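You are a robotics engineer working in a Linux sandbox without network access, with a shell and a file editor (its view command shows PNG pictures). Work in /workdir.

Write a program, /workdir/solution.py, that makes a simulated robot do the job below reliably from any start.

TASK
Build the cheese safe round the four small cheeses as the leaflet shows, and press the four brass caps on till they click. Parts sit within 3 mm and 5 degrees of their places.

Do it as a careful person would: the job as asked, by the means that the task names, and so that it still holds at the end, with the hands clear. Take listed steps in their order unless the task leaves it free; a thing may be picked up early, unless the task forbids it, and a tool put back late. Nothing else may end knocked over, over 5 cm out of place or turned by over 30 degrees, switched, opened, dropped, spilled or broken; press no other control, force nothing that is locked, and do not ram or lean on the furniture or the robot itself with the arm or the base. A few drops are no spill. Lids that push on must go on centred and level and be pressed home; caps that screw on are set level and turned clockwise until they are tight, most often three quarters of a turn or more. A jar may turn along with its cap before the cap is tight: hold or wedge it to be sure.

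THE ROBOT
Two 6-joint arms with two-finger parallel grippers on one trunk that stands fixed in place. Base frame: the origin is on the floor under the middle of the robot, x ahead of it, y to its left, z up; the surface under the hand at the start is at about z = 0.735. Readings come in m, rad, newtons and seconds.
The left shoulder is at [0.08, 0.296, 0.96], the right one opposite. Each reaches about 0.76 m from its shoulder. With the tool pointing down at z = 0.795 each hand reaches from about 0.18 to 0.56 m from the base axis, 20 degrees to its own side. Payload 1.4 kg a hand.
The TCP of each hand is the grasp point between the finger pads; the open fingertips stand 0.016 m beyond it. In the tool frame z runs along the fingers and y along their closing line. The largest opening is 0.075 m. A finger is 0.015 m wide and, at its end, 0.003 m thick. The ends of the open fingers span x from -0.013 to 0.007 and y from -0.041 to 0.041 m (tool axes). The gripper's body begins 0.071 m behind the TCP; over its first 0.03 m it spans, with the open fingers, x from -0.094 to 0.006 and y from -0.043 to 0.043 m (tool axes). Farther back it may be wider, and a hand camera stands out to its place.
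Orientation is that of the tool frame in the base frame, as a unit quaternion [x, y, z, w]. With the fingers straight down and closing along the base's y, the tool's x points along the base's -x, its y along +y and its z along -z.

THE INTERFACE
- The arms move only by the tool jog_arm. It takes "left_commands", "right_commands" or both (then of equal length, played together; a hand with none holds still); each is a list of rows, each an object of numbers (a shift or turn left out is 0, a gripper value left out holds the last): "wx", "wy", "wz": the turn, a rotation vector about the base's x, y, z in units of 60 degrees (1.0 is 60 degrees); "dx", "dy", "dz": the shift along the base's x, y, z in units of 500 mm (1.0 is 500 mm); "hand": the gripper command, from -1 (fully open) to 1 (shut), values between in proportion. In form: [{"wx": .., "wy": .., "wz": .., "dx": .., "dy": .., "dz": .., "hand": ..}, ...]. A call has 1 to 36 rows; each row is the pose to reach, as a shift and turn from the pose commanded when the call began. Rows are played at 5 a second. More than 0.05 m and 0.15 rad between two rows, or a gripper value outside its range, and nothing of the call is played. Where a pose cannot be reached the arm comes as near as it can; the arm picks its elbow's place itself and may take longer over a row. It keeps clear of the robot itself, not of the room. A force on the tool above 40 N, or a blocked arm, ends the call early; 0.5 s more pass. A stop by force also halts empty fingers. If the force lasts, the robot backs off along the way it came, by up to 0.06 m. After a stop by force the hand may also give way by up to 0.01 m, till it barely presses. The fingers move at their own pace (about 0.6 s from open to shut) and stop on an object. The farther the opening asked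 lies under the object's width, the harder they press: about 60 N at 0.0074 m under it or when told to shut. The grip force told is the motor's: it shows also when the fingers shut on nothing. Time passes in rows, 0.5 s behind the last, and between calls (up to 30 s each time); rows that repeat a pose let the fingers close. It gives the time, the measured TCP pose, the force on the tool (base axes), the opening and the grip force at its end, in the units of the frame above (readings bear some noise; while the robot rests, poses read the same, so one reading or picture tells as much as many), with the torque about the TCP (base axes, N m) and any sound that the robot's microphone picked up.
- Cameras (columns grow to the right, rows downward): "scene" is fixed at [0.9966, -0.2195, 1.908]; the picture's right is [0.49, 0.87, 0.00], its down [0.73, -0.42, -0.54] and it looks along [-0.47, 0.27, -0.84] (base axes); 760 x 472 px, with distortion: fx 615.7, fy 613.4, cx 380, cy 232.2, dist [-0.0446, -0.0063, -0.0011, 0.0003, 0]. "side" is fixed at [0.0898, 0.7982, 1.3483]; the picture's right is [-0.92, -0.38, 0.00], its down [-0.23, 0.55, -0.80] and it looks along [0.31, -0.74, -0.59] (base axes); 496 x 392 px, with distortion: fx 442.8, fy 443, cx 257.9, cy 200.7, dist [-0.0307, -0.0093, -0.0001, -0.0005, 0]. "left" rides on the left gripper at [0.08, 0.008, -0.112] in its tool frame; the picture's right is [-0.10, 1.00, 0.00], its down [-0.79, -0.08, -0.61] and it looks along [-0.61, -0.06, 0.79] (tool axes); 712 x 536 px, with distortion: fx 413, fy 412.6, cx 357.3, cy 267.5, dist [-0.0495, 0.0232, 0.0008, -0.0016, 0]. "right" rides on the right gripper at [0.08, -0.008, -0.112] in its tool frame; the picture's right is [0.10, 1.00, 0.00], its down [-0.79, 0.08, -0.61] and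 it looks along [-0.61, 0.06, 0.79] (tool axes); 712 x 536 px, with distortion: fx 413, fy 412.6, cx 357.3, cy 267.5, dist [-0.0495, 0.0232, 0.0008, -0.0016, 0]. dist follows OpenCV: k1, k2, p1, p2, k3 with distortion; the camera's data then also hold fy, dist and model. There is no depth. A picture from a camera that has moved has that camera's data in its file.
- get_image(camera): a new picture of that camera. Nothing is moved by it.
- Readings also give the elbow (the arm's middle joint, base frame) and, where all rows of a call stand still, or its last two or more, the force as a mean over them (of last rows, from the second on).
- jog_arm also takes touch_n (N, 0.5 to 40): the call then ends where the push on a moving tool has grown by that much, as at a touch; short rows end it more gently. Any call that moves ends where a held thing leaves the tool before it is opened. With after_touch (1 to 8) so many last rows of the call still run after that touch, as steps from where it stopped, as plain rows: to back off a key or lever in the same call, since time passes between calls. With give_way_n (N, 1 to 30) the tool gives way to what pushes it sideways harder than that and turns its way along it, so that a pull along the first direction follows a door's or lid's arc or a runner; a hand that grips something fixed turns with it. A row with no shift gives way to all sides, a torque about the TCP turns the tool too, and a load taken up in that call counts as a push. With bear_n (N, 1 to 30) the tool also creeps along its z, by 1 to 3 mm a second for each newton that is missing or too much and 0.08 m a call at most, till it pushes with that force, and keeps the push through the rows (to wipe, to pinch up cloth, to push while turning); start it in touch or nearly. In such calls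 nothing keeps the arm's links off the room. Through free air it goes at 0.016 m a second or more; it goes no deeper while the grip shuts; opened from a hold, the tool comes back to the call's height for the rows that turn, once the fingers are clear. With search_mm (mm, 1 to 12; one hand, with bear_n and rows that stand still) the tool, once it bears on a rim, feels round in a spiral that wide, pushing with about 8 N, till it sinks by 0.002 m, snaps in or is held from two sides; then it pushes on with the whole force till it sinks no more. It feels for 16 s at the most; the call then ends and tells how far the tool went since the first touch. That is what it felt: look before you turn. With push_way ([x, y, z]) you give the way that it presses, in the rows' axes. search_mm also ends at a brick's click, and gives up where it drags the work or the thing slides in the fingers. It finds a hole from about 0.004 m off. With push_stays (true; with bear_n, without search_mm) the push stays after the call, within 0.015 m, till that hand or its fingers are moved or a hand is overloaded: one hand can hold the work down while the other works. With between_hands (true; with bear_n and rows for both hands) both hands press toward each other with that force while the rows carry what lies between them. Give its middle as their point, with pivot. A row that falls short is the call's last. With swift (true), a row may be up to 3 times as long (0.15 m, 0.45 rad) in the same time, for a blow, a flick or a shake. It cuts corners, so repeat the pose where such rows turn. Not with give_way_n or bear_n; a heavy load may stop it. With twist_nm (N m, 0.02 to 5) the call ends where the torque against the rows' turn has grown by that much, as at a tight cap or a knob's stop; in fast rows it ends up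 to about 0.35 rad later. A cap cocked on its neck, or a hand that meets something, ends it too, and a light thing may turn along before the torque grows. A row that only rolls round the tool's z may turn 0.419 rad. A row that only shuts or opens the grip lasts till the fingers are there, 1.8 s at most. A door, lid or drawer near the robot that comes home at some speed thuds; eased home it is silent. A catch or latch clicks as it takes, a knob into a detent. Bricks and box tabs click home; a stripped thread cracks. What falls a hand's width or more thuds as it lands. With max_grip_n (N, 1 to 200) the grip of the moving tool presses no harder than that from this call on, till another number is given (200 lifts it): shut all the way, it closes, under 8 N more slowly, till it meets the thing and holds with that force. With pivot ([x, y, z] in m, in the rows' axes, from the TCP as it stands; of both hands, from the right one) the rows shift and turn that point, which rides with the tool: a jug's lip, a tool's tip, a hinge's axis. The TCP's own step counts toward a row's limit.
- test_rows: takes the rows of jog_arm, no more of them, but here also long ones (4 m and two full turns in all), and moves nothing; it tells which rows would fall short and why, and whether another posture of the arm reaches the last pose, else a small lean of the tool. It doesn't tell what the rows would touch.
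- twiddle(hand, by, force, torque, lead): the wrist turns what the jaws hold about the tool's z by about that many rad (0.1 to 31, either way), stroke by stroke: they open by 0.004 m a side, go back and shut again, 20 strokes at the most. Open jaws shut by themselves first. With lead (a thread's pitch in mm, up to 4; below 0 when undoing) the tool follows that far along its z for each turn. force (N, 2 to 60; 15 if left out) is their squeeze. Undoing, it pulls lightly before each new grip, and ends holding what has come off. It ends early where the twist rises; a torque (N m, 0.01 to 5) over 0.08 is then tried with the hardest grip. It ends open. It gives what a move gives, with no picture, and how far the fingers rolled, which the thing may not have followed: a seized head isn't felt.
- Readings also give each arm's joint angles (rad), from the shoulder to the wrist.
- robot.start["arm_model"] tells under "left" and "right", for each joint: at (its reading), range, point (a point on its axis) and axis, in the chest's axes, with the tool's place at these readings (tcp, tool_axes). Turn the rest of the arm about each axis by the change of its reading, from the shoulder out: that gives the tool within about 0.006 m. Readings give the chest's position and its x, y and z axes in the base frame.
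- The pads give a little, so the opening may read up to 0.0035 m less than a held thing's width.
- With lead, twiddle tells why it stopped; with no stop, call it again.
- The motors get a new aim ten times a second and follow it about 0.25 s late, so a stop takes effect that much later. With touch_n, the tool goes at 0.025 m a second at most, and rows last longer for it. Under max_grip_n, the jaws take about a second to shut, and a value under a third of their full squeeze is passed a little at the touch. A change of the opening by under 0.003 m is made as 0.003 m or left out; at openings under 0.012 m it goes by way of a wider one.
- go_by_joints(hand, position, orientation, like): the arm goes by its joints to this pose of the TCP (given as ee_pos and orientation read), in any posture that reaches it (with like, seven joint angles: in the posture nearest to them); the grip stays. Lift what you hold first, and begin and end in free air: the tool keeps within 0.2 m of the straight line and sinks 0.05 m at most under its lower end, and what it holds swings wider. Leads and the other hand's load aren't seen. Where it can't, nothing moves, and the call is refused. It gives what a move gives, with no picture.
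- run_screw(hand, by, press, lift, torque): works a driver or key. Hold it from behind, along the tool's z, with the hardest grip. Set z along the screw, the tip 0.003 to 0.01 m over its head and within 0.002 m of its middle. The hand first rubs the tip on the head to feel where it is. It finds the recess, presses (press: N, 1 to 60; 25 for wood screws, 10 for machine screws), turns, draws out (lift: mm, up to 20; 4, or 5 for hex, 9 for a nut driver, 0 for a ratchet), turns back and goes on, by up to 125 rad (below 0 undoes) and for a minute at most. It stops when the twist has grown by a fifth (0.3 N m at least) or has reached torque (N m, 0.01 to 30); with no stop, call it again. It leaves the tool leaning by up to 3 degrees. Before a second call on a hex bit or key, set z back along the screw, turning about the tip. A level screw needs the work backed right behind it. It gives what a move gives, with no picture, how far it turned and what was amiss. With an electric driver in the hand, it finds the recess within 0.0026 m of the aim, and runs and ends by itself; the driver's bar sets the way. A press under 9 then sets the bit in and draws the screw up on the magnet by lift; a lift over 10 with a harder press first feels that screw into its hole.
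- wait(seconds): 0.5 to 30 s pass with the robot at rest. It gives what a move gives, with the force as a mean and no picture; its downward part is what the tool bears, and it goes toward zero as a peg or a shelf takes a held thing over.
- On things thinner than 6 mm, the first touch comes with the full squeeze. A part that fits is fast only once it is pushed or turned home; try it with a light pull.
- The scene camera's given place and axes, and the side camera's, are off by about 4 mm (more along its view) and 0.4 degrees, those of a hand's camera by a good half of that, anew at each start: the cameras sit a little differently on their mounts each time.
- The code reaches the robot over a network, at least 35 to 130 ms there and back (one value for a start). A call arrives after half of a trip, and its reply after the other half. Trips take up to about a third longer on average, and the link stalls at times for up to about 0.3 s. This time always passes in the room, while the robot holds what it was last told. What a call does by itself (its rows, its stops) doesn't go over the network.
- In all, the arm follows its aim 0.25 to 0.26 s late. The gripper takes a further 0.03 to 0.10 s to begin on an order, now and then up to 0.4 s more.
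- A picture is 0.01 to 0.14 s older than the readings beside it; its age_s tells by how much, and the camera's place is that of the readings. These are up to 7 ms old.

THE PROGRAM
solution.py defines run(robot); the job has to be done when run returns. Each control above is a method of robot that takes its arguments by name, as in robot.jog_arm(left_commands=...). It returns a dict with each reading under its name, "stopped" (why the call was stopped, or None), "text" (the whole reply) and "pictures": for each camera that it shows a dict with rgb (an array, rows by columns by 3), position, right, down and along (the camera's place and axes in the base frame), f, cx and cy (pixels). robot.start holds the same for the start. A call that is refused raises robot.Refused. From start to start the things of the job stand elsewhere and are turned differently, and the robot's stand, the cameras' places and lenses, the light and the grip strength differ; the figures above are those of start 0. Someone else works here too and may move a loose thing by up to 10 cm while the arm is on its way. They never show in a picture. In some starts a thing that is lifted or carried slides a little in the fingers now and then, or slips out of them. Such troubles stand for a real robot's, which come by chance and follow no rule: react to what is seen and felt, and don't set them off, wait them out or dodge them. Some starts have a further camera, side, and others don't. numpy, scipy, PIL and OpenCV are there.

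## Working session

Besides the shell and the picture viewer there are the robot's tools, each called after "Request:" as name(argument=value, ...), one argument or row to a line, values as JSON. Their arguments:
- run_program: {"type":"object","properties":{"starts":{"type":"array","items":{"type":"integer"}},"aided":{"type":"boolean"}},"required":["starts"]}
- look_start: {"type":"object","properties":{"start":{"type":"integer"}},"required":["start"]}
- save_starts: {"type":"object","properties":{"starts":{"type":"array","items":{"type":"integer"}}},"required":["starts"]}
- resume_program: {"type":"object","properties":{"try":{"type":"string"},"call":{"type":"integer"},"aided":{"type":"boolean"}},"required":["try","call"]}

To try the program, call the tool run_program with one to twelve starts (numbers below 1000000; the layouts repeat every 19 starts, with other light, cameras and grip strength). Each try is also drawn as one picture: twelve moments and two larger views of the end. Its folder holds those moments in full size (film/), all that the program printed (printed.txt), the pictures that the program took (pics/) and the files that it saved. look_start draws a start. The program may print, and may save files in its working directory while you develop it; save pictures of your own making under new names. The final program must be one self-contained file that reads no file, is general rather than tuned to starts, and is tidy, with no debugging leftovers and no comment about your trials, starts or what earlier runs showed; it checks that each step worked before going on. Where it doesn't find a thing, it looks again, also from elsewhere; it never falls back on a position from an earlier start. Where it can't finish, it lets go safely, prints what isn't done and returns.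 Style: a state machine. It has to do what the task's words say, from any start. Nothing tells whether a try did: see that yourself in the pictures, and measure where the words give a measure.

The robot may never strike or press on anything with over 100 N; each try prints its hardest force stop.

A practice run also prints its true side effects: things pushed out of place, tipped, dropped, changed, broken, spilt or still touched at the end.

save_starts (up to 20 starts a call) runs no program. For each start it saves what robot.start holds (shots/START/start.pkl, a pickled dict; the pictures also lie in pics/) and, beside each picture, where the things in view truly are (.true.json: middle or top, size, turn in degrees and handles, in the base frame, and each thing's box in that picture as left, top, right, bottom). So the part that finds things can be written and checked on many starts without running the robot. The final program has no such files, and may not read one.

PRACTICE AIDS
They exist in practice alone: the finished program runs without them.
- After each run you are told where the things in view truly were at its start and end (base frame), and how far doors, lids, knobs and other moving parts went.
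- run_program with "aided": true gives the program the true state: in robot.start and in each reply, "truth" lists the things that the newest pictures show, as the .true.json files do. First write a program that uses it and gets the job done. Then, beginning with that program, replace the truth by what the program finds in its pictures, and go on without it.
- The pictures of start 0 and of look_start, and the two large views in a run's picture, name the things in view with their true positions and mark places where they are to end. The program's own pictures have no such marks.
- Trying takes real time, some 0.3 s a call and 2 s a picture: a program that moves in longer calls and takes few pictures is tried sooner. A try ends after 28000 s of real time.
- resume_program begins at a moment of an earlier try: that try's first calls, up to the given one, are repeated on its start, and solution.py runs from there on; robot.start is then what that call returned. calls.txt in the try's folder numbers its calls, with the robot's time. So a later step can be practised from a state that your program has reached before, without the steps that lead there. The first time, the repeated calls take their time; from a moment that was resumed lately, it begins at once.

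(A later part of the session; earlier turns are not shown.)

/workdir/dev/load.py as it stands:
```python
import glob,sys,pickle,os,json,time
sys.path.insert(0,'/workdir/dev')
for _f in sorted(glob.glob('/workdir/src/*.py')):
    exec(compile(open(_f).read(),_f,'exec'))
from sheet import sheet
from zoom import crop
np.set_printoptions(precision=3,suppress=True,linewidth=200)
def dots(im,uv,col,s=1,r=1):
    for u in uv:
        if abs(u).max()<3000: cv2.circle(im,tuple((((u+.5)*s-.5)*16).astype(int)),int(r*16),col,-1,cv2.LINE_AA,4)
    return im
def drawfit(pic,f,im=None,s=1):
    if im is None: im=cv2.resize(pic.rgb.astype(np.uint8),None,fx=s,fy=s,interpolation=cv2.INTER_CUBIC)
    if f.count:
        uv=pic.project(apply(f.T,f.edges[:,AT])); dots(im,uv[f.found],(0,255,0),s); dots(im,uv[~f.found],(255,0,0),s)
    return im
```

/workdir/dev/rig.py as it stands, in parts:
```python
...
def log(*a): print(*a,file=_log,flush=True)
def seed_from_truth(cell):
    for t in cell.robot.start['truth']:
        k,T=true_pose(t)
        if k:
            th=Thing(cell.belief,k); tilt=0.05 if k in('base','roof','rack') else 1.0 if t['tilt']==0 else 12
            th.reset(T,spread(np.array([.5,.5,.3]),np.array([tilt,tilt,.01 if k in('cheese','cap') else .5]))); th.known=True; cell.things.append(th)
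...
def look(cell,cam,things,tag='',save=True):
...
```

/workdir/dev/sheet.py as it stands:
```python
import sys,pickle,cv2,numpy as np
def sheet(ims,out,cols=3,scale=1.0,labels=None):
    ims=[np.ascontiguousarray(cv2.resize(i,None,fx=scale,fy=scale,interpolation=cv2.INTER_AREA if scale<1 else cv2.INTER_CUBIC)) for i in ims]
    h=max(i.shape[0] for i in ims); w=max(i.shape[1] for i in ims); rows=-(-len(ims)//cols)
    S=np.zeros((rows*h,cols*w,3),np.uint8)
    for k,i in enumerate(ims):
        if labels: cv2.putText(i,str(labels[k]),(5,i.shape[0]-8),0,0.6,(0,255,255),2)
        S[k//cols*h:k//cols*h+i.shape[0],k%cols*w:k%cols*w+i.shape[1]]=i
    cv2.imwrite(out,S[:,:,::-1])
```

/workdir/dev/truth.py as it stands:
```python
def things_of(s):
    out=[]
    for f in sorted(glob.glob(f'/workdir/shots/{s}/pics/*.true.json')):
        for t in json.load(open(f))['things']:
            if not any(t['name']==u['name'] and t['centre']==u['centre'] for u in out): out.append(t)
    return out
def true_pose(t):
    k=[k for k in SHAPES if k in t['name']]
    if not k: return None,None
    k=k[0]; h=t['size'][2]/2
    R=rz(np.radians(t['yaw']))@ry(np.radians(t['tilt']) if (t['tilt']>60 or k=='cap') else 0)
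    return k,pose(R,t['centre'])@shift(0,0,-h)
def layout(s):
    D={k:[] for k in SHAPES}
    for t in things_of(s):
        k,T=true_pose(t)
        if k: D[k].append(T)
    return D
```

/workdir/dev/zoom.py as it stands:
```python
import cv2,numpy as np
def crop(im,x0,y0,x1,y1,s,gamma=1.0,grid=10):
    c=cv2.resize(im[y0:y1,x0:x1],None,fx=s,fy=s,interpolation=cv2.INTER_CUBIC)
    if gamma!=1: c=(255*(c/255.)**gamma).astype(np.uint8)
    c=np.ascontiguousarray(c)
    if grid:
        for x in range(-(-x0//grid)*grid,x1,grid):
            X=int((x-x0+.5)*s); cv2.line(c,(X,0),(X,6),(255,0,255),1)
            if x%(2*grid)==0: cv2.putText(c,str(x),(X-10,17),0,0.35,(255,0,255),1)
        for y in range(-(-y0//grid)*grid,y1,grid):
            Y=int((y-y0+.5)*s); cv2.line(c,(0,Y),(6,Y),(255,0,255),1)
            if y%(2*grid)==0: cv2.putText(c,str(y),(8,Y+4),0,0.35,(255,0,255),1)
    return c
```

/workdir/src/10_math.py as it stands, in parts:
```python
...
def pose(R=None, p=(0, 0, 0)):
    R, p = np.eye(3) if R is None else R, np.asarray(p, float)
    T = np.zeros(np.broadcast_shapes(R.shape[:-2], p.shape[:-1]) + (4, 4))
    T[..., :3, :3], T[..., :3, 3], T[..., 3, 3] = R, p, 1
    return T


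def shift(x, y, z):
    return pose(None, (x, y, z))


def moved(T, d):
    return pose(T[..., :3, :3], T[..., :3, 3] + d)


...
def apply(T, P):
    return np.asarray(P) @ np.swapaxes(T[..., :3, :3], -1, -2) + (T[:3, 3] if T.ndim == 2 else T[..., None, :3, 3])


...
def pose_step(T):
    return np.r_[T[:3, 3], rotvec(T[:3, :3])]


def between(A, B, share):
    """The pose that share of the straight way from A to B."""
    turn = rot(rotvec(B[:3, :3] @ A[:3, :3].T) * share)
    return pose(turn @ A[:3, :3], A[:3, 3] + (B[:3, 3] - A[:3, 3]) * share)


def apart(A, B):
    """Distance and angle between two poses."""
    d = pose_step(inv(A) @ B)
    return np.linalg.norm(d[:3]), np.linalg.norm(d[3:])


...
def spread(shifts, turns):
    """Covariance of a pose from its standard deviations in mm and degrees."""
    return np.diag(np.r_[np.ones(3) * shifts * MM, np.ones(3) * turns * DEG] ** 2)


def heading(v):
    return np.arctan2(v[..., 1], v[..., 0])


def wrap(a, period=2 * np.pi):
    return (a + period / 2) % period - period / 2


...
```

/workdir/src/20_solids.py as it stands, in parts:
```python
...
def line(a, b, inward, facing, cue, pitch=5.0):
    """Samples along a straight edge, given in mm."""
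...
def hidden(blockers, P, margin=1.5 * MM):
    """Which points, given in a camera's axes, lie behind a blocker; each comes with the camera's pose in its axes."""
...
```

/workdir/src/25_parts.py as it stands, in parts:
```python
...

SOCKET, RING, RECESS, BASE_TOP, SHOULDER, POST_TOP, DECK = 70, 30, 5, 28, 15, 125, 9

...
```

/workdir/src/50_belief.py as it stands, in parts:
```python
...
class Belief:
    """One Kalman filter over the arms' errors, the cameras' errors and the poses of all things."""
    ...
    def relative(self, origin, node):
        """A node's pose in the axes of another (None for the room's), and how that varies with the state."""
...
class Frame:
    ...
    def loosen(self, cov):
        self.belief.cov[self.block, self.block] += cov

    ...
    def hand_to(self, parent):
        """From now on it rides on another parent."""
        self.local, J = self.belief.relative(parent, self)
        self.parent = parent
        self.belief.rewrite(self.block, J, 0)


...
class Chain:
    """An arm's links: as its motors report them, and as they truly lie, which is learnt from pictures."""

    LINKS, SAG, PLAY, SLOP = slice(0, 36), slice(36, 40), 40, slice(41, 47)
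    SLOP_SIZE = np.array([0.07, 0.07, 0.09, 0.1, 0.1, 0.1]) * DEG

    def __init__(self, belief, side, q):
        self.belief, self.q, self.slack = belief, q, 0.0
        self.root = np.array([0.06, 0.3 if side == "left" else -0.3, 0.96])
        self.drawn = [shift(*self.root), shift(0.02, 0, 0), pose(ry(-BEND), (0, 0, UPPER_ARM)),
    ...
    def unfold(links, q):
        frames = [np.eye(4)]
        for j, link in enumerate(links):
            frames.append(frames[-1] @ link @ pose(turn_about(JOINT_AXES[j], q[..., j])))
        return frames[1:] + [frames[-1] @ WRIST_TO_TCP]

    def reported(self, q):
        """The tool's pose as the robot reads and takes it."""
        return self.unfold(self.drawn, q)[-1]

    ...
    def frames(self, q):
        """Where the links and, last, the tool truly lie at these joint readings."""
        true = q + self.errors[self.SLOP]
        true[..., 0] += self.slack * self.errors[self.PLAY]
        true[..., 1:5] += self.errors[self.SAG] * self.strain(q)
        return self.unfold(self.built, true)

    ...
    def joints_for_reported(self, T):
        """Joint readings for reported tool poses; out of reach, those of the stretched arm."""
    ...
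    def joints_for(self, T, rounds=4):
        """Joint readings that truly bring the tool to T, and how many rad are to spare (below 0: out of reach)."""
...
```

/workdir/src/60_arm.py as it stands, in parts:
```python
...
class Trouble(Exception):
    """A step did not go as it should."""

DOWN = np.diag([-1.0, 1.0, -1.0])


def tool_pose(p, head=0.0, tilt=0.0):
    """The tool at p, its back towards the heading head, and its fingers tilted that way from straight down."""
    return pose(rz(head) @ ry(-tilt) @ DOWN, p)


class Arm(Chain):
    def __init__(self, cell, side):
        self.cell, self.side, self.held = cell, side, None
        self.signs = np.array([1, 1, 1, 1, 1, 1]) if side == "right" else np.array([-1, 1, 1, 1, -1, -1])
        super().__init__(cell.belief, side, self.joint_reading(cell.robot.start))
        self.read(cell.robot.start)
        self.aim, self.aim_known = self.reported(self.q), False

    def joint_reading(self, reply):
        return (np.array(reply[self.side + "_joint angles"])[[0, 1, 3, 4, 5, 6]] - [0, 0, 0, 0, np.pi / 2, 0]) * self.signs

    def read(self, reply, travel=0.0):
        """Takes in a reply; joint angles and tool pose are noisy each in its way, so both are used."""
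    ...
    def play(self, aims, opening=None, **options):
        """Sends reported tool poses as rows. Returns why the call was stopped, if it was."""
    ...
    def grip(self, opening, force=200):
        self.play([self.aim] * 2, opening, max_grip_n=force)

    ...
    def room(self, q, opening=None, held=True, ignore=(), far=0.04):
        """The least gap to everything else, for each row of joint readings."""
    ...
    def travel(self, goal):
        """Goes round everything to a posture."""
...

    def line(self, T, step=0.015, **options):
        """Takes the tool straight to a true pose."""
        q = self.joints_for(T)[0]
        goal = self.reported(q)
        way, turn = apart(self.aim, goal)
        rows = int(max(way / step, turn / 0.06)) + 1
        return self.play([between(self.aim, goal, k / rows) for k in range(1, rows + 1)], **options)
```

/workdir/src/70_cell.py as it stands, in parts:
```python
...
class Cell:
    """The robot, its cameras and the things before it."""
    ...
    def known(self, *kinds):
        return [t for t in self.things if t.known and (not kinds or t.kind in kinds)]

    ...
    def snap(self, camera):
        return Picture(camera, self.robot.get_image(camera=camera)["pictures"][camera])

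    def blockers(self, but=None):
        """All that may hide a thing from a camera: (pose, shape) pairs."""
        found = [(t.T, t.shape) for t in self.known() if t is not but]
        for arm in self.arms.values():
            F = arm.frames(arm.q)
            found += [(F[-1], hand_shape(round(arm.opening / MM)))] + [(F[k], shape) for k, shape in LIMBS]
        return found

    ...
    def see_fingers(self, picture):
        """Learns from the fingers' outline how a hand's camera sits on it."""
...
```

View /workdir/v/leaf.png

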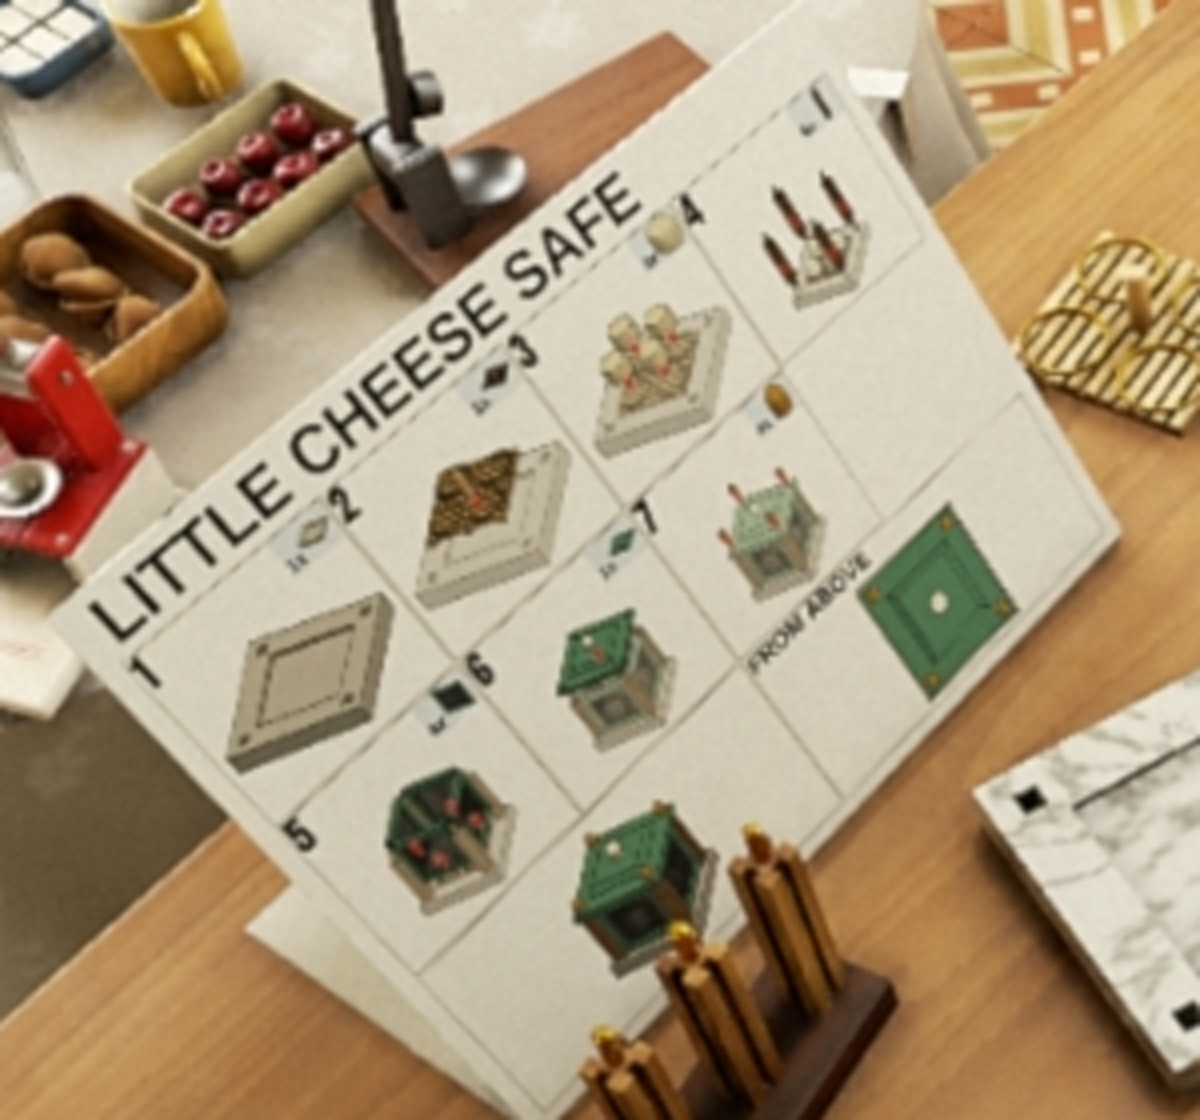

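View /workdir/v/scenes0.png

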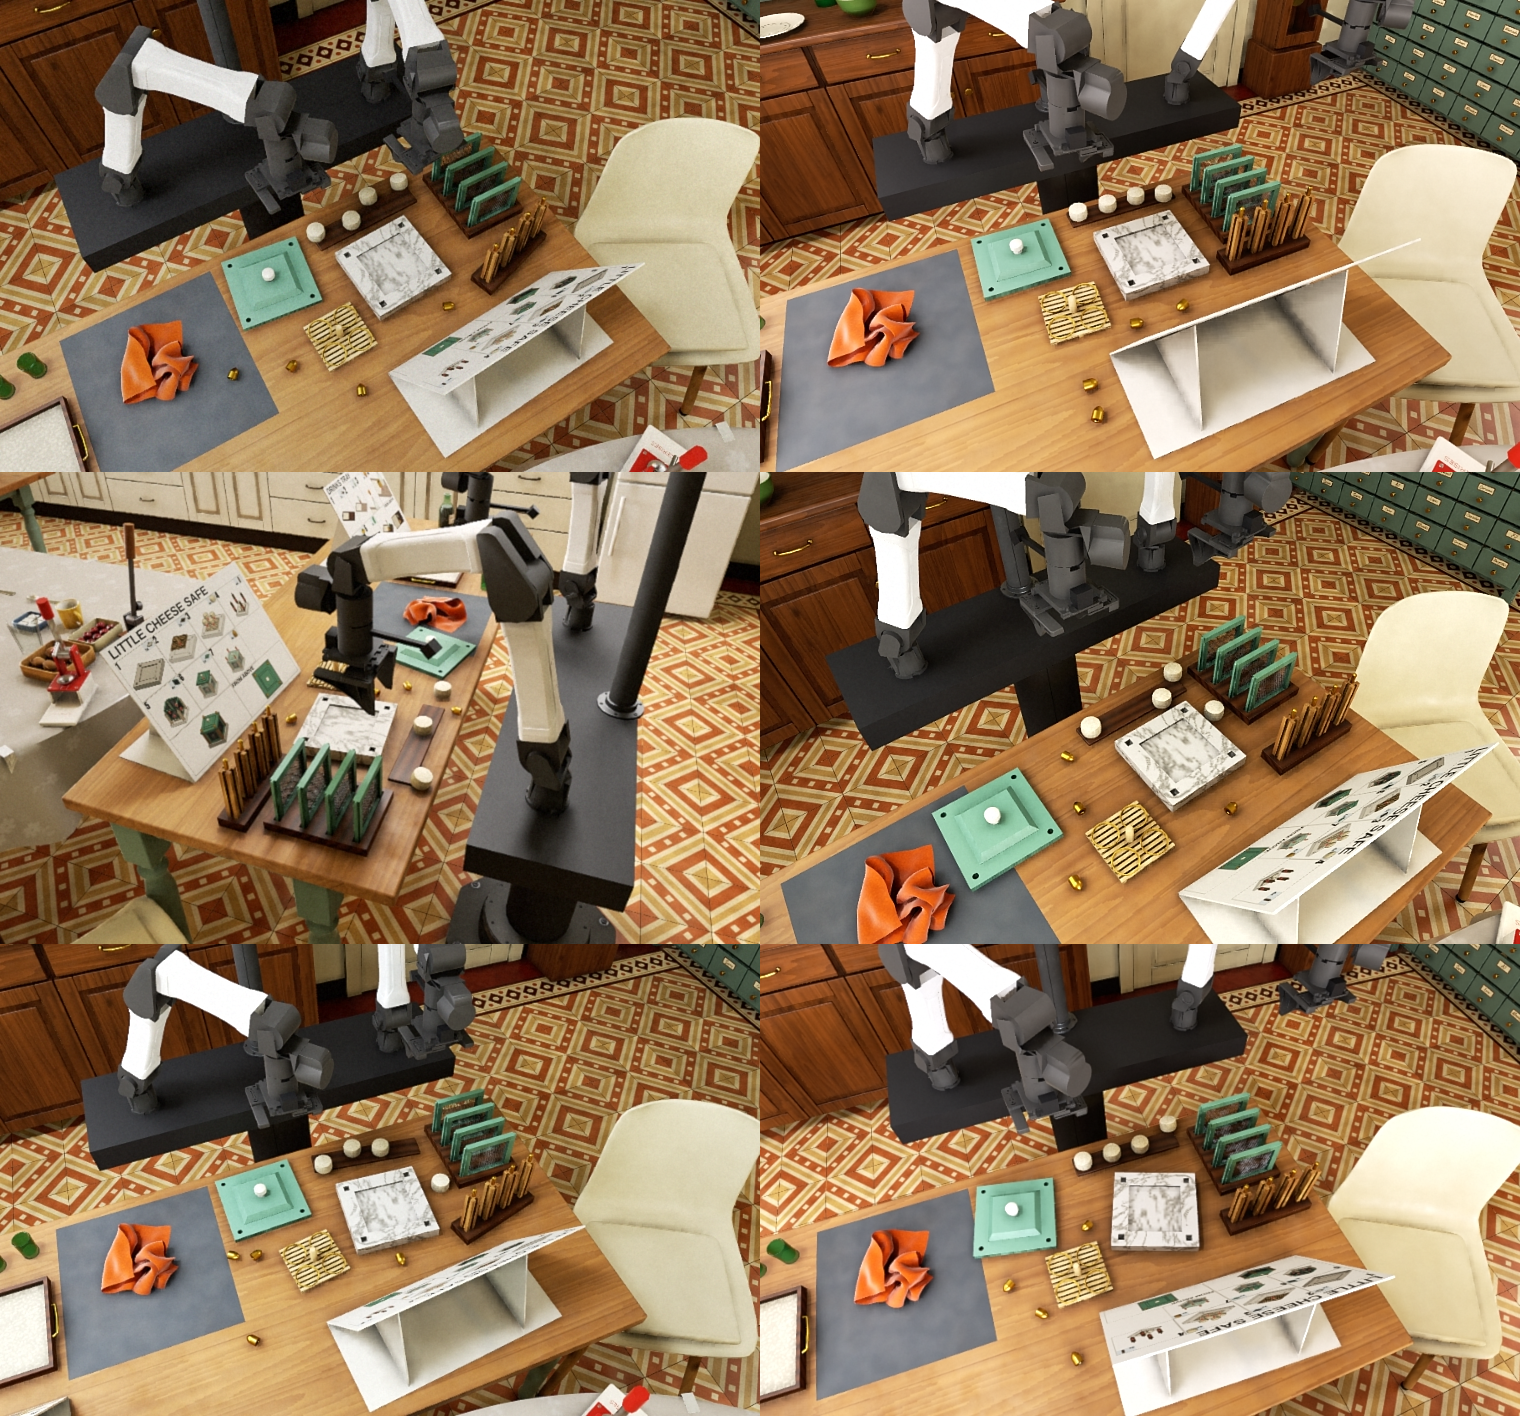

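```bash
cd /workdir && cat > solution.py <<'EOF'
exec(open('/workdir/dev/rig.py').read())
def run(robot):
    cell=Cell(robot); seed_from_truth(cell); L,R=cell.left,cell.right; rng=np.random.default_rng(3); D=[]
    L.travel(L.joints_for(tool_pose([0.25,0.4,0.99],.3))[0])
    A=R
    def go(qs,tag):
        st=A.play(list(A.reported(np.array(qs)))); D.append(dict(tag=tag,cmd=qs[-1],q=A.q.copy(),r={k:v for k,v in cell.reply.items() if k not in('pictures','truth')}))
        log(tag,(qs[-1]-A.q)/DEG,A.force,cell.reply['right_moment'],st)
    for head,tilt in ((0,0),(0.5,.5)):
        T=tool_pose([.48,-.27,.80],head,tilt); A.travel(A.joints_for(T)[0]); A.grip(0)
        A.line(moved(T,-UP*.06)); q0=A.q.copy()
        go([A.joints_for_reported(A.aim)]*3,'touch')
        K=np.array([80,80,80,10,10,10.])
        for F in ([0,0,-10],[0,0,-20],[4,0,-20],[-4,0,-20],[0,4,-20],[0,-4,-20],[0,0,-25],[6,6,-20],[-6,-6,-20],[0,0,-5]):
            Fr=A.unfold(A.drawn,q0); tip=apply(Fr[-1],[0,0,.015])
            J=np.array([np.cross(Fr[j][:3,JOINT_AXES[j]],tip-Fr[j][:3,3]) for j in range(6)])
            want=q0+J@np.array(F)/K; now=A.joints_for_reported(A.aim)
            go([now+(want-now)*s for s in (.25,.5,.75,1,1,1,1)],str(F))
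        A.line(T)
    log(cell.reply['text'])
    pickle.dump(D,open('D.pkl','wb'))
EOF
sed -i 's/^SOCKET, RING, RECESS, BASE_TOP, SHOULDER, POST_TOP, DECK = 70, 30, 5,/SOCKET, RING, RECESS, BASE_TOP, SHOULDER, POST_TOP, DECK = 70, 30, 7,/' src/25_parts.py
```

```text
(no output)
```

Request:
run_program(
  starts=[0],
  aided=true,
)

```text
start 0: the program ran to its end; ended at 60 s after 33 calls; force stops 0; side effects: none; picture: runs/011_start0/film.png
truly, at the start (base frame, m): marble base middle [0.436, 0.126, 0.749], turned -87.0 degrees; grooved post middle [0.52, 0.434, 0.815], turned -74.0 degrees; grooved post middle [0.534, 0.384, 0.815], turned -74.0 degrees; grooved post middle [0.549, 0.334, 0.815], turned -74.0 degrees; grooved post middle [0.563, 0.285, 0.815], turned -74.0 degrees; slatted rack middle [0.519, -0.046, 0.759], turned 92.0 degrees; small round cheese middle [0.248, 0.254, 0.753], turned -24.0 degrees; small round cheese middle [0.248, 0.171, 0.752], turned 14.0 degrees; small round cheese middle [0.29, 0.104, 0.756], turned 52.0 degrees; small round cheese middle [0.279, 0.021, 0.756], turned 78.0 degrees; mesh panel middle [0.283, 0.387, 0.794], turned -90.0 degrees; mesh panel middle [0.333, 0.387, 0.794], turned -90.0 degrees; mesh panel middle [0.383, 0.387, 0.794], turned -90.0 degrees; mesh panel middle [0.433, 0.387, 0.794], turned -90.0 degrees; green roof middle [0.335, -0.116, 0.759], turned -97.0 degrees; brass acorn cap middle [0.529, -0.157, 0.744], turned 120.0 degrees
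truly, at the end (base frame, m): marble base middle [0.436, 0.126, 0.749], turned -87.0 degrees; grooved post middle [0.52, 0.434, 0.815], turned -74.0 degrees; grooved post middle [0.534, 0.384, 0.815], turned -74.0 degrees; grooved post middle [0.549, 0.334, 0.815], turned -74.0 degrees; grooved post middle [0.563, 0.285, 0.815], turned -74.0 degrees; slatted rack middle [0.519, -0.046, 0.759], turned 92.0 degrees; small round cheese middle [0.248, 0.254, 0.753], turned -24.0 degrees; small round cheese middle [0.248, 0.171, 0.752], turned 14.0 degrees; small round cheese middle [0.29, 0.104, 0.756], turned 52.0 degrees; small round cheese middle [0.279, 0.021, 0.756], turned 78.0 degrees; mesh panel middle [0.283, 0.387, 0.794], turned -90.0 degrees; mesh panel middle [0.333, 0.387, 0.794], turned -90.0 degrees; mesh panel middle [0.383, 0.387, 0.794], turned -90.0 degrees; mesh panel middle [0.433, 0.387, 0.794], turned -90.0 degrees; green roof middle [0.335, -0.116, 0.759], turned -97.0 degrees; brass acorn cap middle [0.529, -0.157, 0.744], turned 120.0 degrees
```

```bash
cd /workdir && cat runs/011_start0/log.txt | cut -c1-900; cat > dev/t.py <<'EOF'
exec(open('/workdir/dev/load.py').read())
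D=pickle.load(open('runs/011_start0/D.pkl','rb')); C=Chain(Belief(),'right',np.zeros(6))
tau=[];dq=[]
for d in D:
    F=C.unfold(C.drawn,d['q']); f=np.array(d['r']['right_mean force'] if 'right_mean force' in d['r'] else d['r']['right_wrist_force']); m=np.array(d['r']['right_moment'])
    tau.append([-(F[j][:3,JOINT_AXES[j]]@(np.cross(F[-1][:3,3]-F[j][:3,3],f)+m)) for j in range(6)]); dq.append(d['cmd']-d['q'])
tau=np.array(tau);dq=np.array(dq)
for j in range(6):
    k,b=np.polyfit(dq[:,j],tau[:,j],1); print(j,k,b,np.std(tau[:,j]-k*dq[:,j]-b),np.std(tau[:,j]))
print([k for k in D[0]['r']])
EOF
python3 dev/t.py
```

```text
touch [-0.07  2.99  0.81 -3.31 -0.33  0.1 ] [ 0.46  0.49 10.37] [0.03, -0.05, -0.01] None
[0, 0, -10] [ 0.11  1.73  0.46 -0.77 -0.76  0.24] [ 0.72 -0.36  3.35] [-0.06, 0.07, 0.02] None
[0, 0, -20] [ 0.13  3.99  1.51 -2.68 -0.74  0.26] [-1.24 -0.36 13.94] [-0.03, 0.02, -0.02] None
[4, 0, -20] [ 0.    3.4   0.53 -8.32 -0.58  0.24] [-3.3  -0.36 13.77] [-0.01, 0.09, 0.03] None
[-4, 0, -20] [ 0.18  4.46  2.69  2.43 -1.08  0.24] [ 4.75 -0.05 12.83] [-0.03, -0.04, 0.01] None
[0, 4, -20] [ 1.15  3.94  1.5  -3.13 -4.61  1.32] [ 1.75 -4.07 13.8 ] [-0.12, -0.02, 0.0] None
[0, -4, -20] [-0.9   3.93  1.74 -2.43  2.64 -0.69] [ 2.21  3.61 14.26] [0.05, 0.02, -0.03] None
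[0, 0, -25] [ 0.09  5.35  2.15 -3.79 -0.91  0.25] [ 2.38 -0.16 18.29] [-0.07, 0.05, 0.04] None
[6, 6, -20] [  1.51   3.24  -0.27 -11.56  -6.31   1.82] [-5.93 -5.86 13.26] [-0.13, 0.18, 0.05] None
[-6, -6, -20] [-1.28  5.05  2.75  6.27  4.26 -0.98] [ 7.51  5.75 12.91] [0.01, -0.01, -0.02] None
[0, 0, -5] [ 0.1   0.05 -0.07  0.33 -0.31 -0.  ] [-0.48 -0.13 -0.28] [-0.04, -0.03, 0.01] None
touch [-0.1   1.52 -0.04  0.16 -0.03 -0.09] [-2.88 -0.37  7.63] [-0.07, -0.05, -0.01] None
[0, 0, -10] [-0.23  2.92  1.94  4.23  0.76  0.02] [-0.55  0.31 10.87] [0.02, 0.01, 0.02] None
[0, 0, -20] [-0.01  5.69  3.56  8.56  1.62  0.12] [ 0.19  0.33 18.45] [0.0, -0.04, 0.01] None
[4, 0, -20] [-0.12  5.05  2.43  3.55  1.87 -0.4 ] [-3.71  0.38 18.65] [-0.03, -0.02, -0.02] None
[-4, 0, -20] [ 0.    6.29  4.44 14.06  1.21  0.6 ] [ 4.34  0.31 19.26] [-0.01, -0.08, -0.03] None
[0, 4, -20] [ 0.89  5.66  3.54  8.46 -2.03  0.99] [-0.57 -3.11 20.15] [-0.1, -0.06, -0.02] None
[0, -4, -20] [-1.24  5.61  3.91  8.37  5.16 -0.64] [-1.11  3.78 19.1 ] [0.05, -0.1, 0.04] None
[0, 0, -25] [-0.12  7.    4.38 10.57  1.84  0.19] [ 0.62  0.18 23.13] [-0.04, -0.14, 0.01] None
[6, 6, -20] [ 1.2   4.83  1.53  0.91 -3.73  0.68] [-6.74 -4.86 18.72] [-0.12, 0.06, -0.02] None
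[-6, -6, -20] [-1.6   6.67  4.94 17.22  6.59 -0.35] [ 5.9   6.41 18.57] [0.1, -0.2, 0.02] None
[0, 0, -5] [-0.02  1.53  0.95  2.04  0.4   0.23] [-1.99  0.62  4.06] [-0.04, 0.0, -0.01] None
clock: 60.3
left_ee_pos: [0.2509, 0.4001, 0.9883]
left_orientation: [-0.149, 0.989, 0.001, 0.001]
left_wrist_force: [-0.7, -0.5, 1.4]
left_moment: [0.0, 0.01, 0.02]
left_opening: 0.075
left_grasp_force: 0.1
left_joint angles: [-0.45, -0.052, 0.0, 1.843, 1.349, 1.571, -0.152]
left_elbow: [0.0649, 0.3029, 1.2238]
right_ee_pos: [0.4781, -0.27, 0.7975]
right_orientation: [-0.241, 0.939, 0.061, 0.238]
right_wrist_force: [5.4, 0.1, -1.7]
right_moment: [-0.05, 0.07, -0.06]
right_opening: 0.0
right_grasp_force: 42.5
right_joint angles: [0.028, 0.529, 0.0, 1.953, 0.213, 1.351, -0.424]
right_elbow: [0.213, -0.2962, 1.1882]
right joints allow a turn about the tool's z of: [2.618, -1.571]
chest position: [-0.0001, 0.0, 0.9598]
chest axes: [[1.0, 0.0, 0.0], [0.0, 1.0, 0.0], [0.0, 0.0, 1.0]]
0 87.62882931914955 -0.029124905160109713 0.1309334073826632 1.1647012476286625
1 80.96745357197888 -0.24704517299300982 0.4185715947969686 2.5618943774638234
2 74.16568308651627 0.33522119861388144 0.6499172927456942 2.0822437799785236
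3 9.790802951215277 -0.038683392415204985 0.24190322255111338 1.1965330684311732
4 10.340538959931868 0.06502366532123607 0.05316009958641465 0.5311799585501864
5 10.443716657693974 -0.019233991680286982 0.031955444120315375 0.11852461394801032
['stopped', 'text', 'clock', 'left_ee_pos', 'left_orientation', 'left_wrist_force', 'left_mean force', 'left_moment', 'left_opening', 'left_grasp_force', 'left_joint angles', 'left_elbow', 'right_ee_pos', 'right_orientation', 'right_wrist_force', 'right_mean force', 'right_moment', 'right_opening', 'right_grasp_force', 'right_joint angles', 'right_elbow', "right joints allow a turn about the tool's z of", 'chest position', 'chest axes']
```

```bash
cd /workdir && python3 - <<'EOF'
s=open('src/60_arm.py').read()
i=s.index('    def line(self, T')
s=s[:i]+'''    # -- fine moves

    def steer(self, *corners, step=0.015, **options):
        """Commands one posture after the other, in rows of at most this step."""
        start, aims = self.joints_for_reported(self.aim), []
        for corner in corners:
            way, turn = apart(self.reported(start), self.reported(corner))
            rows = int(max(way / step, turn / (6 * step))) + 1
            aims += list(self.reported(np.linspace(start, corner, rows + 1)[1:]))
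            start = corner
        return self.play(aims, **options)

    def line(self, T, step=0.015):
        """Takes the tool straight to a true pose."""
        start = self.frames(self.joints_for_reported(self.aim))[-1]
        way, turn = apart(start, T)
        rows = int(max(way / step, turn / (5 * step))) + 1
        stopped = self.play(list(self.reported(self.joints_for(np.array([between(start, T, (k + 1) / rows) for k in range(rows)]))[0])))
        if stopped:
            raise Trouble("stopped on the way: " + stopped)

    def levers(self, q, point):
        """How a point that rides with the tool (given in the room) moves with each joint."""
        F = self.frames(q)
        return np.array([np.cross(F[j][:3, JOINT_AXES[j]], point - F[j][:3, 3]) for j in range(6)]).T

    def pushing(self, q, point, force):
        """The command under which the soft joints, held at q, push with this force at a point."""
        return q + self.levers(q, point).T @ force / STIFFNESS

    def settle(self, T, point, within, tries=5, shake=1.0):
        """Brings the tool to T, judged sideways at a point in its axes. A fading shake frees the joints of friction."""
        goal = self.joints_for(T)[0]
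        for _ in range(tries):
            self.steer(*[goal + self.trim + a * shake * SHAKE for a in (0.6, -0.5, 0.4, -0.3, 0.2, 0)], step=0.03)
            self.slack = 0.0
            self.trim += 0.3 * np.clip(goal - self.q, -0.5 * DEG, 0.5 * DEG)
            miss = apply(self.T, point) - apply(T, point)
            if np.linalg.norm(miss[:2]) < within:
                break
        return miss
'''
s=s.replace('''DOWN = np.diag([-1.0, 1.0, -1.0])
''','''DOWN = np.diag([-1.0, 1.0, -1.0])
STIFFNESS = np.array([80.0, 80, 80, 10, 10, 10])        # N m per rad
SHAKE = np.array([0.6, 1.2, -1.2, 1, 1, 1]) * DEG
''')
s=s.replace('''        self.aim, self.aim_known = self.reported(self.q), False

    def joint_reading''','''        self.aim, self.aim_known = self.reported(self.q), False
        self.trim = np.array([0, -0.08, -0.14, 0.11, 0, 0]) * DEG

    def joint_reading''')
open('src/60_arm.py','w').write(s)
EOF
cat >> dev/rig.py <<'EOF'
def vantages(cell,arm,spot,ranges=(.2,.24,.3,.38),els=(20,30,40,50,60,75)):
    az,el,d,roll=(a.ravel() for a in np.meshgrid(np.arange(0,360,15)*DEG,np.array(els)*DEG,ranges,np.arange(-90,91,30)*DEG))
    R=rz(az)@ry(el)@np.array([[0,0,1.],[-1,0,0],[0,-1,0]])@rz(roll+np.pi)
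    eye=spot-R[:,:,2]*d[:,None]
    T=pose(R@rx(-14*DEG),eye)@inv(cell.cameras[arm.side].local)
    q,spare=arm.joints_for(T); ok=spare>.08
    ok[ok]=arm.room(q[ok])>.025
    ok[ok]=[not hidden([(inv(B)@pose(None,e),s) for B,s in cell.blockers()[:len(cell.known())]],(spot-e)[None])[0] for e in eye[ok]]
    return q[ok],az[ok],el[ok],d[ok],roll[ok]
EOF
cat > solution.py <<'EOF'
exec(open('/workdir/dev/rig.py').read())
def run(robot):
    cell=Cell(robot); seed_from_truth(cell); L,R=cell.left,cell.right
    base=cell.known('base')[0]; posts=cell.known('post'); post=min(posts,key=lambda t:t.T[1,3])
    for s in SIDES:
        pic=cell.snap(s); log(cell.see_fingers(pic).share)
    look(cell,'scene',cell.known()); look(cell,'side',cell.known())
    R.travel(R.joints_for(tool_pose([0.3,-0.2,0.95],0))[0]); look(cell,'right',cell.known())
    L.travel(L.joints_for(tool_pose([0.45,0.15,0.92],0))[0]); look(cell,'left',cell.known())
    k=min(range(4),key=lambda k:abs(wrap(heading((post.T@pose(rz(k*np.pi/2)))[:3,0]))))
    G=tool_pose([0,0,.108],k*np.pi/2,10*DEG)
    L.travel(L.joints_for(moved(post.T@G,UP*.08))[0]); L.grip(.045); pic=look(cell,'left',posts+[base])
    L.line(moved(post.T@G,UP*.01)); pic=look(cell,'left',posts+[base])
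    log('settle',L.settle(post.T@G,np.zeros(3),.0007)*1e3); look(cell,'left',posts+[base])
    L.grip(0); log('opening',L.opening,L.squeeze)
    post.hand_to(L); L.held=post; post.loosen(spread(1.5,1.5))
    L.line(moved(L.T,UP*.04),.008); log(L.force,L.opening); look(cell,'left',posts+[base]); log(pose_step(post.local@G)*U)
    B=base.T@pose(rz(-heading(base.T[:3,0])+wrap(heading(base.T[:3,0]),np.pi/2)))
    seat=B@shift(.07,.07,.013)@pose(rz(-k*np.pi/2))
    L.travel(L.joints_for(moved(seat,UP*.035)@inv(post.local))[0]); look(cell,'left',[post,base]); log(pose_step(post.local@G)*U)
    spot=post.T[:3,3]
    q,az,el,d,roll=vantages(cell,R,spot,els=(10,20,30)); log(len(q))
    i=np.argmin(d+el*.3+abs(roll)*.02); log(az[i]/DEG,el[i]/DEG,d[i],roll[i]/DEG)
    R.travel(q[i]); pic=look(cell,'right',cell.known()); look(cell,'left',[post,base])
    pickle.dump((pic,cell.belief.relative(cell.cameras['right'],post)[0]),open('tenon.pkl','wb')) if 0 else None
    pickle.dump((pic.__dict__,cell.belief.relative(cell.cameras['right'],post)[0]),open('tenon.pkl','wb'))
EOF
```

```text
(no output)
```

Request:
run_program(
  starts=[0],
  aided=true,
)

```text
start 0: the program crashed; ended at 23 s after 23 calls; force stops 0; side effects: safe post3 is still touched; picture: runs/012_start0/film.png
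truly, at the start (base frame, m): marble base middle [0.436, 0.126, 0.749], turned -87.0 degrees; grooved post middle [0.52, 0.434, 0.815], turned -74.0 degrees; grooved post middle [0.534, 0.384, 0.815], turned -74.0 degrees; grooved post middle [0.549, 0.334, 0.815], turned -74.0 degrees; grooved post middle [0.563, 0.285, 0.815], turned -74.0 degrees; slatted rack middle [0.519, -0.046, 0.759], turned 92.0 degrees; small round cheese middle [0.248, 0.254, 0.753], turned -24.0 degrees; small round cheese middle [0.248, 0.171, 0.752], turned 14.0 degrees; small round cheese middle [0.29, 0.104, 0.756], turned 52.0 degrees; small round cheese middle [0.279, 0.021, 0.756], turned 78.0 degrees; mesh panel middle [0.283, 0.387, 0.794], turned -90.0 degrees; mesh panel middle [0.333, 0.387, 0.794], turned -90.0 degrees; mesh panel middle [0.383, 0.387, 0.794], turned -90.0 degrees; mesh panel middle [0.433, 0.387, 0.794], turned -90.0 degrees; green roof middle [0.335, -0.116, 0.759], turned -97.0 degrees; brass acorn cap middle [0.529, -0.157, 0.744], turned 120.0 degrees
truly, at the end (base frame, m): marble base middle [0.436, 0.126, 0.749], turned -87.0 degrees; grooved post middle [0.52, 0.434, 0.815], turned -74.0 degrees; grooved post middle [0.534, 0.384, 0.815], turned -74.0 degrees; grooved post middle [0.549, 0.334, 0.815], turned -74.0 degrees; grooved post middle [0.563, 0.286, 0.815], turned -72.0 degrees; slatted rack middle [0.519, -0.046, 0.759], turned 92.0 degrees; small round cheese middle [0.248, 0.254, 0.753], turned -24.0 degrees; small round cheese middle [0.248, 0.171, 0.752], turned 14.0 degrees; small round cheese middle [0.29, 0.104, 0.756], turned 52.0 degrees; small round cheese middle [0.279, 0.021, 0.756], turned 78.0 degrees; mesh panel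 middle [0.283, 0.387, 0.794], turned -90.0 degrees; mesh panel middle [0.333, 0.387, 0.794], turned -90.0 degrees; mesh panel middle [0.383, 0.387, 0.794], turned -90.0 degrees; mesh panel middle [0.433, 0.387, 0.794], turned -90.0 degrees; green roof middle [0.335, -0.116, 0.759], turned -97.0 degrees; brass acorn cap middle [0.529, -0.157, 0.744], turned 120.0 degrees
Traceback (most recent call last):
  File "solution.py", line 17, in run
    L.line(moved(L.T,UP*.04),.008); log(L.force,L.opening); look(cell,'left',posts+[base]); log(pose_step(post.local@G)*U)
    ~~~~~~^^^^^^^^^^^^^^^^^^^^^^^^
  File "/workdir/src/60_arm.py", line 183, in line
    stopped = self.play(list(self.reported(self.joints_for(np.array([between(start, T, (k + 1) / rows) for k in range(rows)]))[0])))
  File "/workdir/src/60_arm.py", line 50, in play
    reply = self.cell.robot.jog_arm(**{self.side + "_commands": rows}, **options)
Refused: row 5 steps farther than a row can; nothing moved
```

```bash
cd /workdir && d=$(ls -d runs/* | tail -1); echo $d; grep -v "^    \(cheese\|panel\|roof\|rack\|cap\)" $d/log.txt | cut -c1-200; cat $d/printed.txt | tail -20; ls $d/pics | tail
```

```text
runs/012_start0
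0.8723404255319149
0.9893617021276596
look 1 scene  
    base n288 s0.95 x2 d[1.23 7.32 4.42 0.22 0.12 0.52] 
    post n136 s0.85 x0 d[-0.41 -0.56  0.5   0.36 -0.04  0.07] 
    post n137 s0.75 x0 d[ 0.03  0.23  0.29  0.09 -0.07 -0.02] 
    post n137 s0.76 x0 d[-0.26 -0.21  0.12  0.19 -0.13  0.04] 
    post n155 s0.81 x0 d[-0.   -0.19 -0.18  0.2   0.17 -0.03] 
look 2 side  
    base n282 s0.92 x0 d[ 0.87 -1.94  0.35 -0.03  0.   -0.11] 
    post n155 s0.93 x2 d[ 1.79  0.9  -0.2  -0.04  0.06 -0.09] 
    post n142 s0.87 x0 d[0.11 0.11 0.2  0.03 0.11 0.09] 
    post n140 s0.91 x0 d[ 0.01  0.04  0.14  0.03  0.1  -0.02] 
    post n132 s0.80 x0 d[ 0.21  0.08  0.03 -0.04  0.02 -0.03] 
look 3 right  
    base n129 s0.95 x2 d[-0.37 13.37  9.34 -1.19  2.14 -3.36] 
look 4 left  
    base n172 s1.00 x6 d[ 7.27  1.19  0.67  1.29 -1.78 -4.32] 
    post n73 s0.88 x2 d[ 0.1   0.19  0.88  0.46 -0.26  0.07] 
    post n154 s0.84 x1 d[-0.22  0.26 -0.36  0.01  0.11  0.18] 
look 5 left  
    post n26 s0.85 x4 d[-2.46  2.54  2.53  0.1   0.26  0.32] 
    post n131 s0.47 x9 d[-1.26 -0.32  0.34 -0.24 -0.01  0.15] 
    post n142 s0.64 x22 d[-3.38  2.26 -3.27 -0.26  0.07  0.54] 
    post n112 s0.77 x12 d[ 0.83  0.25  0.86 -0.27 -0.12  0.55]
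look 6 left  
    post n32 s0.44 x0 d[ 0.    0.08  0.06  0.02 -0.01  0.  ] 
    post n125 s0.39 x3 d[-0.87 -0.02 -0.25 -0.19  0.26  0.01] 
    post n146 s0.34 x9 d[-1.21 -2.97 -0.57 -0.39  0.12  0.14] 
    post n111 s0.64 x11 d[-2.82 -1.63 -1.6  -0.32  0.17  0.06]
settle [-0.01  3.4   1.79]
look 7 left  
    post n33 s0.79 x6 d[-1.42  0.65  1.1   0.18  0.11 -0.23] 
    post n127 s0.65 x5 d[-0.16  0.37 -1.01  0.01  0.06 -0.29] 
    post n133 s0.57 x4 d[ 0.34 -0.23  0.11  0.02  0.05  0.04] 
    post n125 s0.81 x14 d[ 0.59 -0.67 -0.02 -0.03 -0.09 -0.21]
opening 0.0213 60.1
Traceback (most recent call last):
  File "solution.py", line 17, in run
    L.line(moved(L.T,UP*.04),.008); log(L.force,L.opening); look(cell,'left',posts+[base]); log(pose_step(post.local@G)*U)
    ~~~~~~^^^^^^^^^^^^^^^^^^^^^^^^
  File "/workdir/src/60_arm.py", line 183, in line
    stopped = self.play(list(self.reported(self.joints_for(np.array([between(start, T, (k + 1) / rows) for k in range(rows)]))[0])))
  File "/workdir/src/60_arm.py", line 50, in play
    reply = self.cell.robot.jog_arm(**{self.side + "_commands": rows}, **options)
Refused: row 5 steps farther than a row can; nothing moved
007_right.json
007_right.png
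011_left.json
011_left.png
014_left.json
014_left.png
017_left.json
017_left.png
024_left.json
024_left.png
```

```bash
cd /workdir && python3 -c "
import cv2,numpy as np
ims=[cv2.imread('runs/012_start0/look%03d.jpg'%i) for i in (4,5,6,7)]
cv2.imwrite('v/a.png',cv2.resize(np.vstack([np.hstack(ims[:2]),np.hstack(ims[2:])]),None,fx=.75,fy=.75,interpolation=cv2.INTER_AREA))"; cat runs/012_start0/calls.txt | cut -c1-200
```

```text
1 0.1 s get_image
2 0.2 s get_image
3 0.4 s get_image
4 0.7 s get_image
5 1.7 s go_by_joints
6 3.7 s jog_arm
7 3.8 s get_image
8 4.8 s go_by_joints
9 7.0 s jog_arm
10 7.1 s get_image
11 9.4 s jog_arm
12 10.6 s jog_arm
13 10.6 s get_image
14 12.4 s jog_arm
15 12.4 s get_image
16 14.3 s jog_arm
17 16.1 s jog_arm
18 17.9 s jog_arm
19 19.7 s jog_arm
20 21.6 s jog_arm
21 21.7 s get_image
22 22.9 s jog_arm
```

View /workdir/v/a.png

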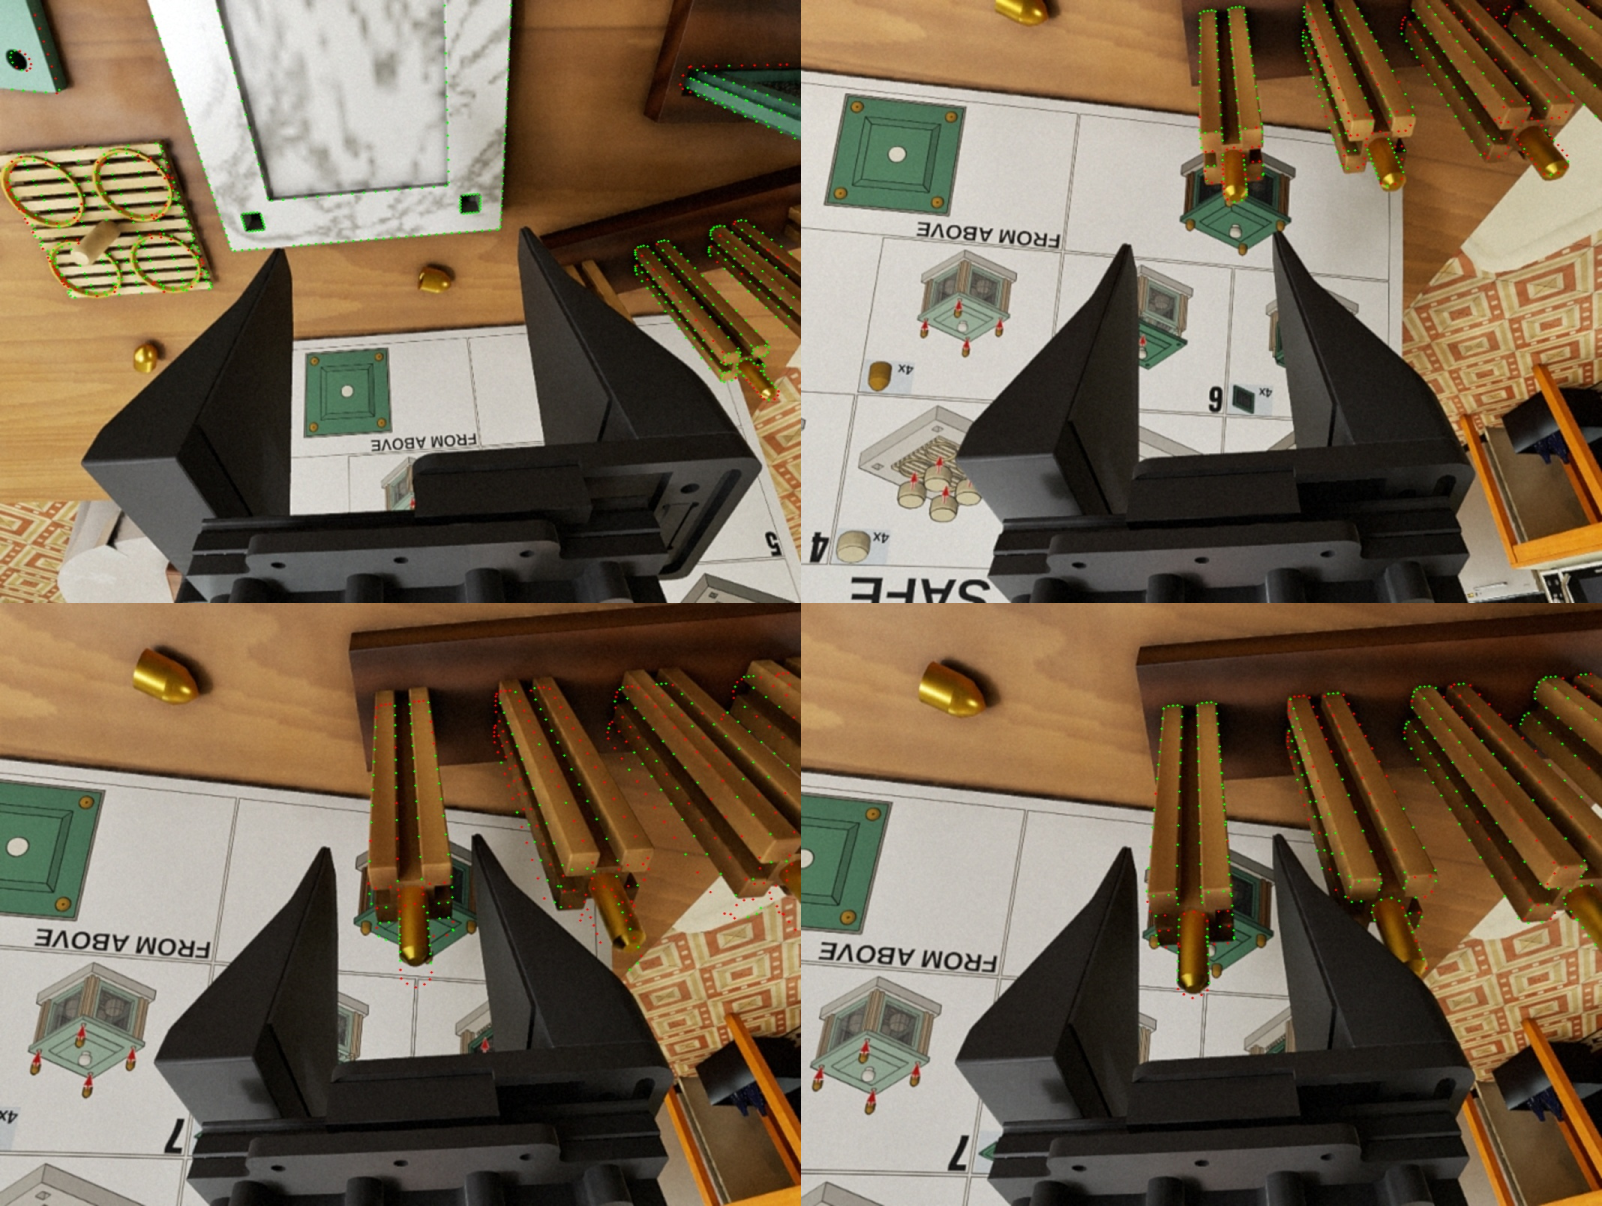

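```bash
cd /workdir && ls runs/012_start0/pics/*.png; python3 -c "
import cv2,numpy as np,glob
f=sorted(glob.glob('runs/012_start0/pics/*left.png'))
im=cv2.imread(f[-1])[60:380,270:712]
cv2.imwrite('v/a.png',cv2.resize(im,None,fx=3.4,fy=3.4,interpolation=cv2.INTER_CUBIC))"
```

```text
runs/012_start0/pics/000_left.png
runs/012_start0/pics/000_right.png
runs/012_start0/pics/000_scene.png
runs/012_start0/pics/000_side.png
runs/012_start0/pics/001_left.png
runs/012_start0/pics/002_right.png
runs/012_start0/pics/003_scene.png
runs/012_start0/pics/004_side.png
runs/012_start0/pics/007_right.png
runs/012_start0/pics/011_left.png
runs/012_start0/pics/014_left.png
runs/012_start0/pics/017_left.png
runs/012_start0/pics/024_left.png
```

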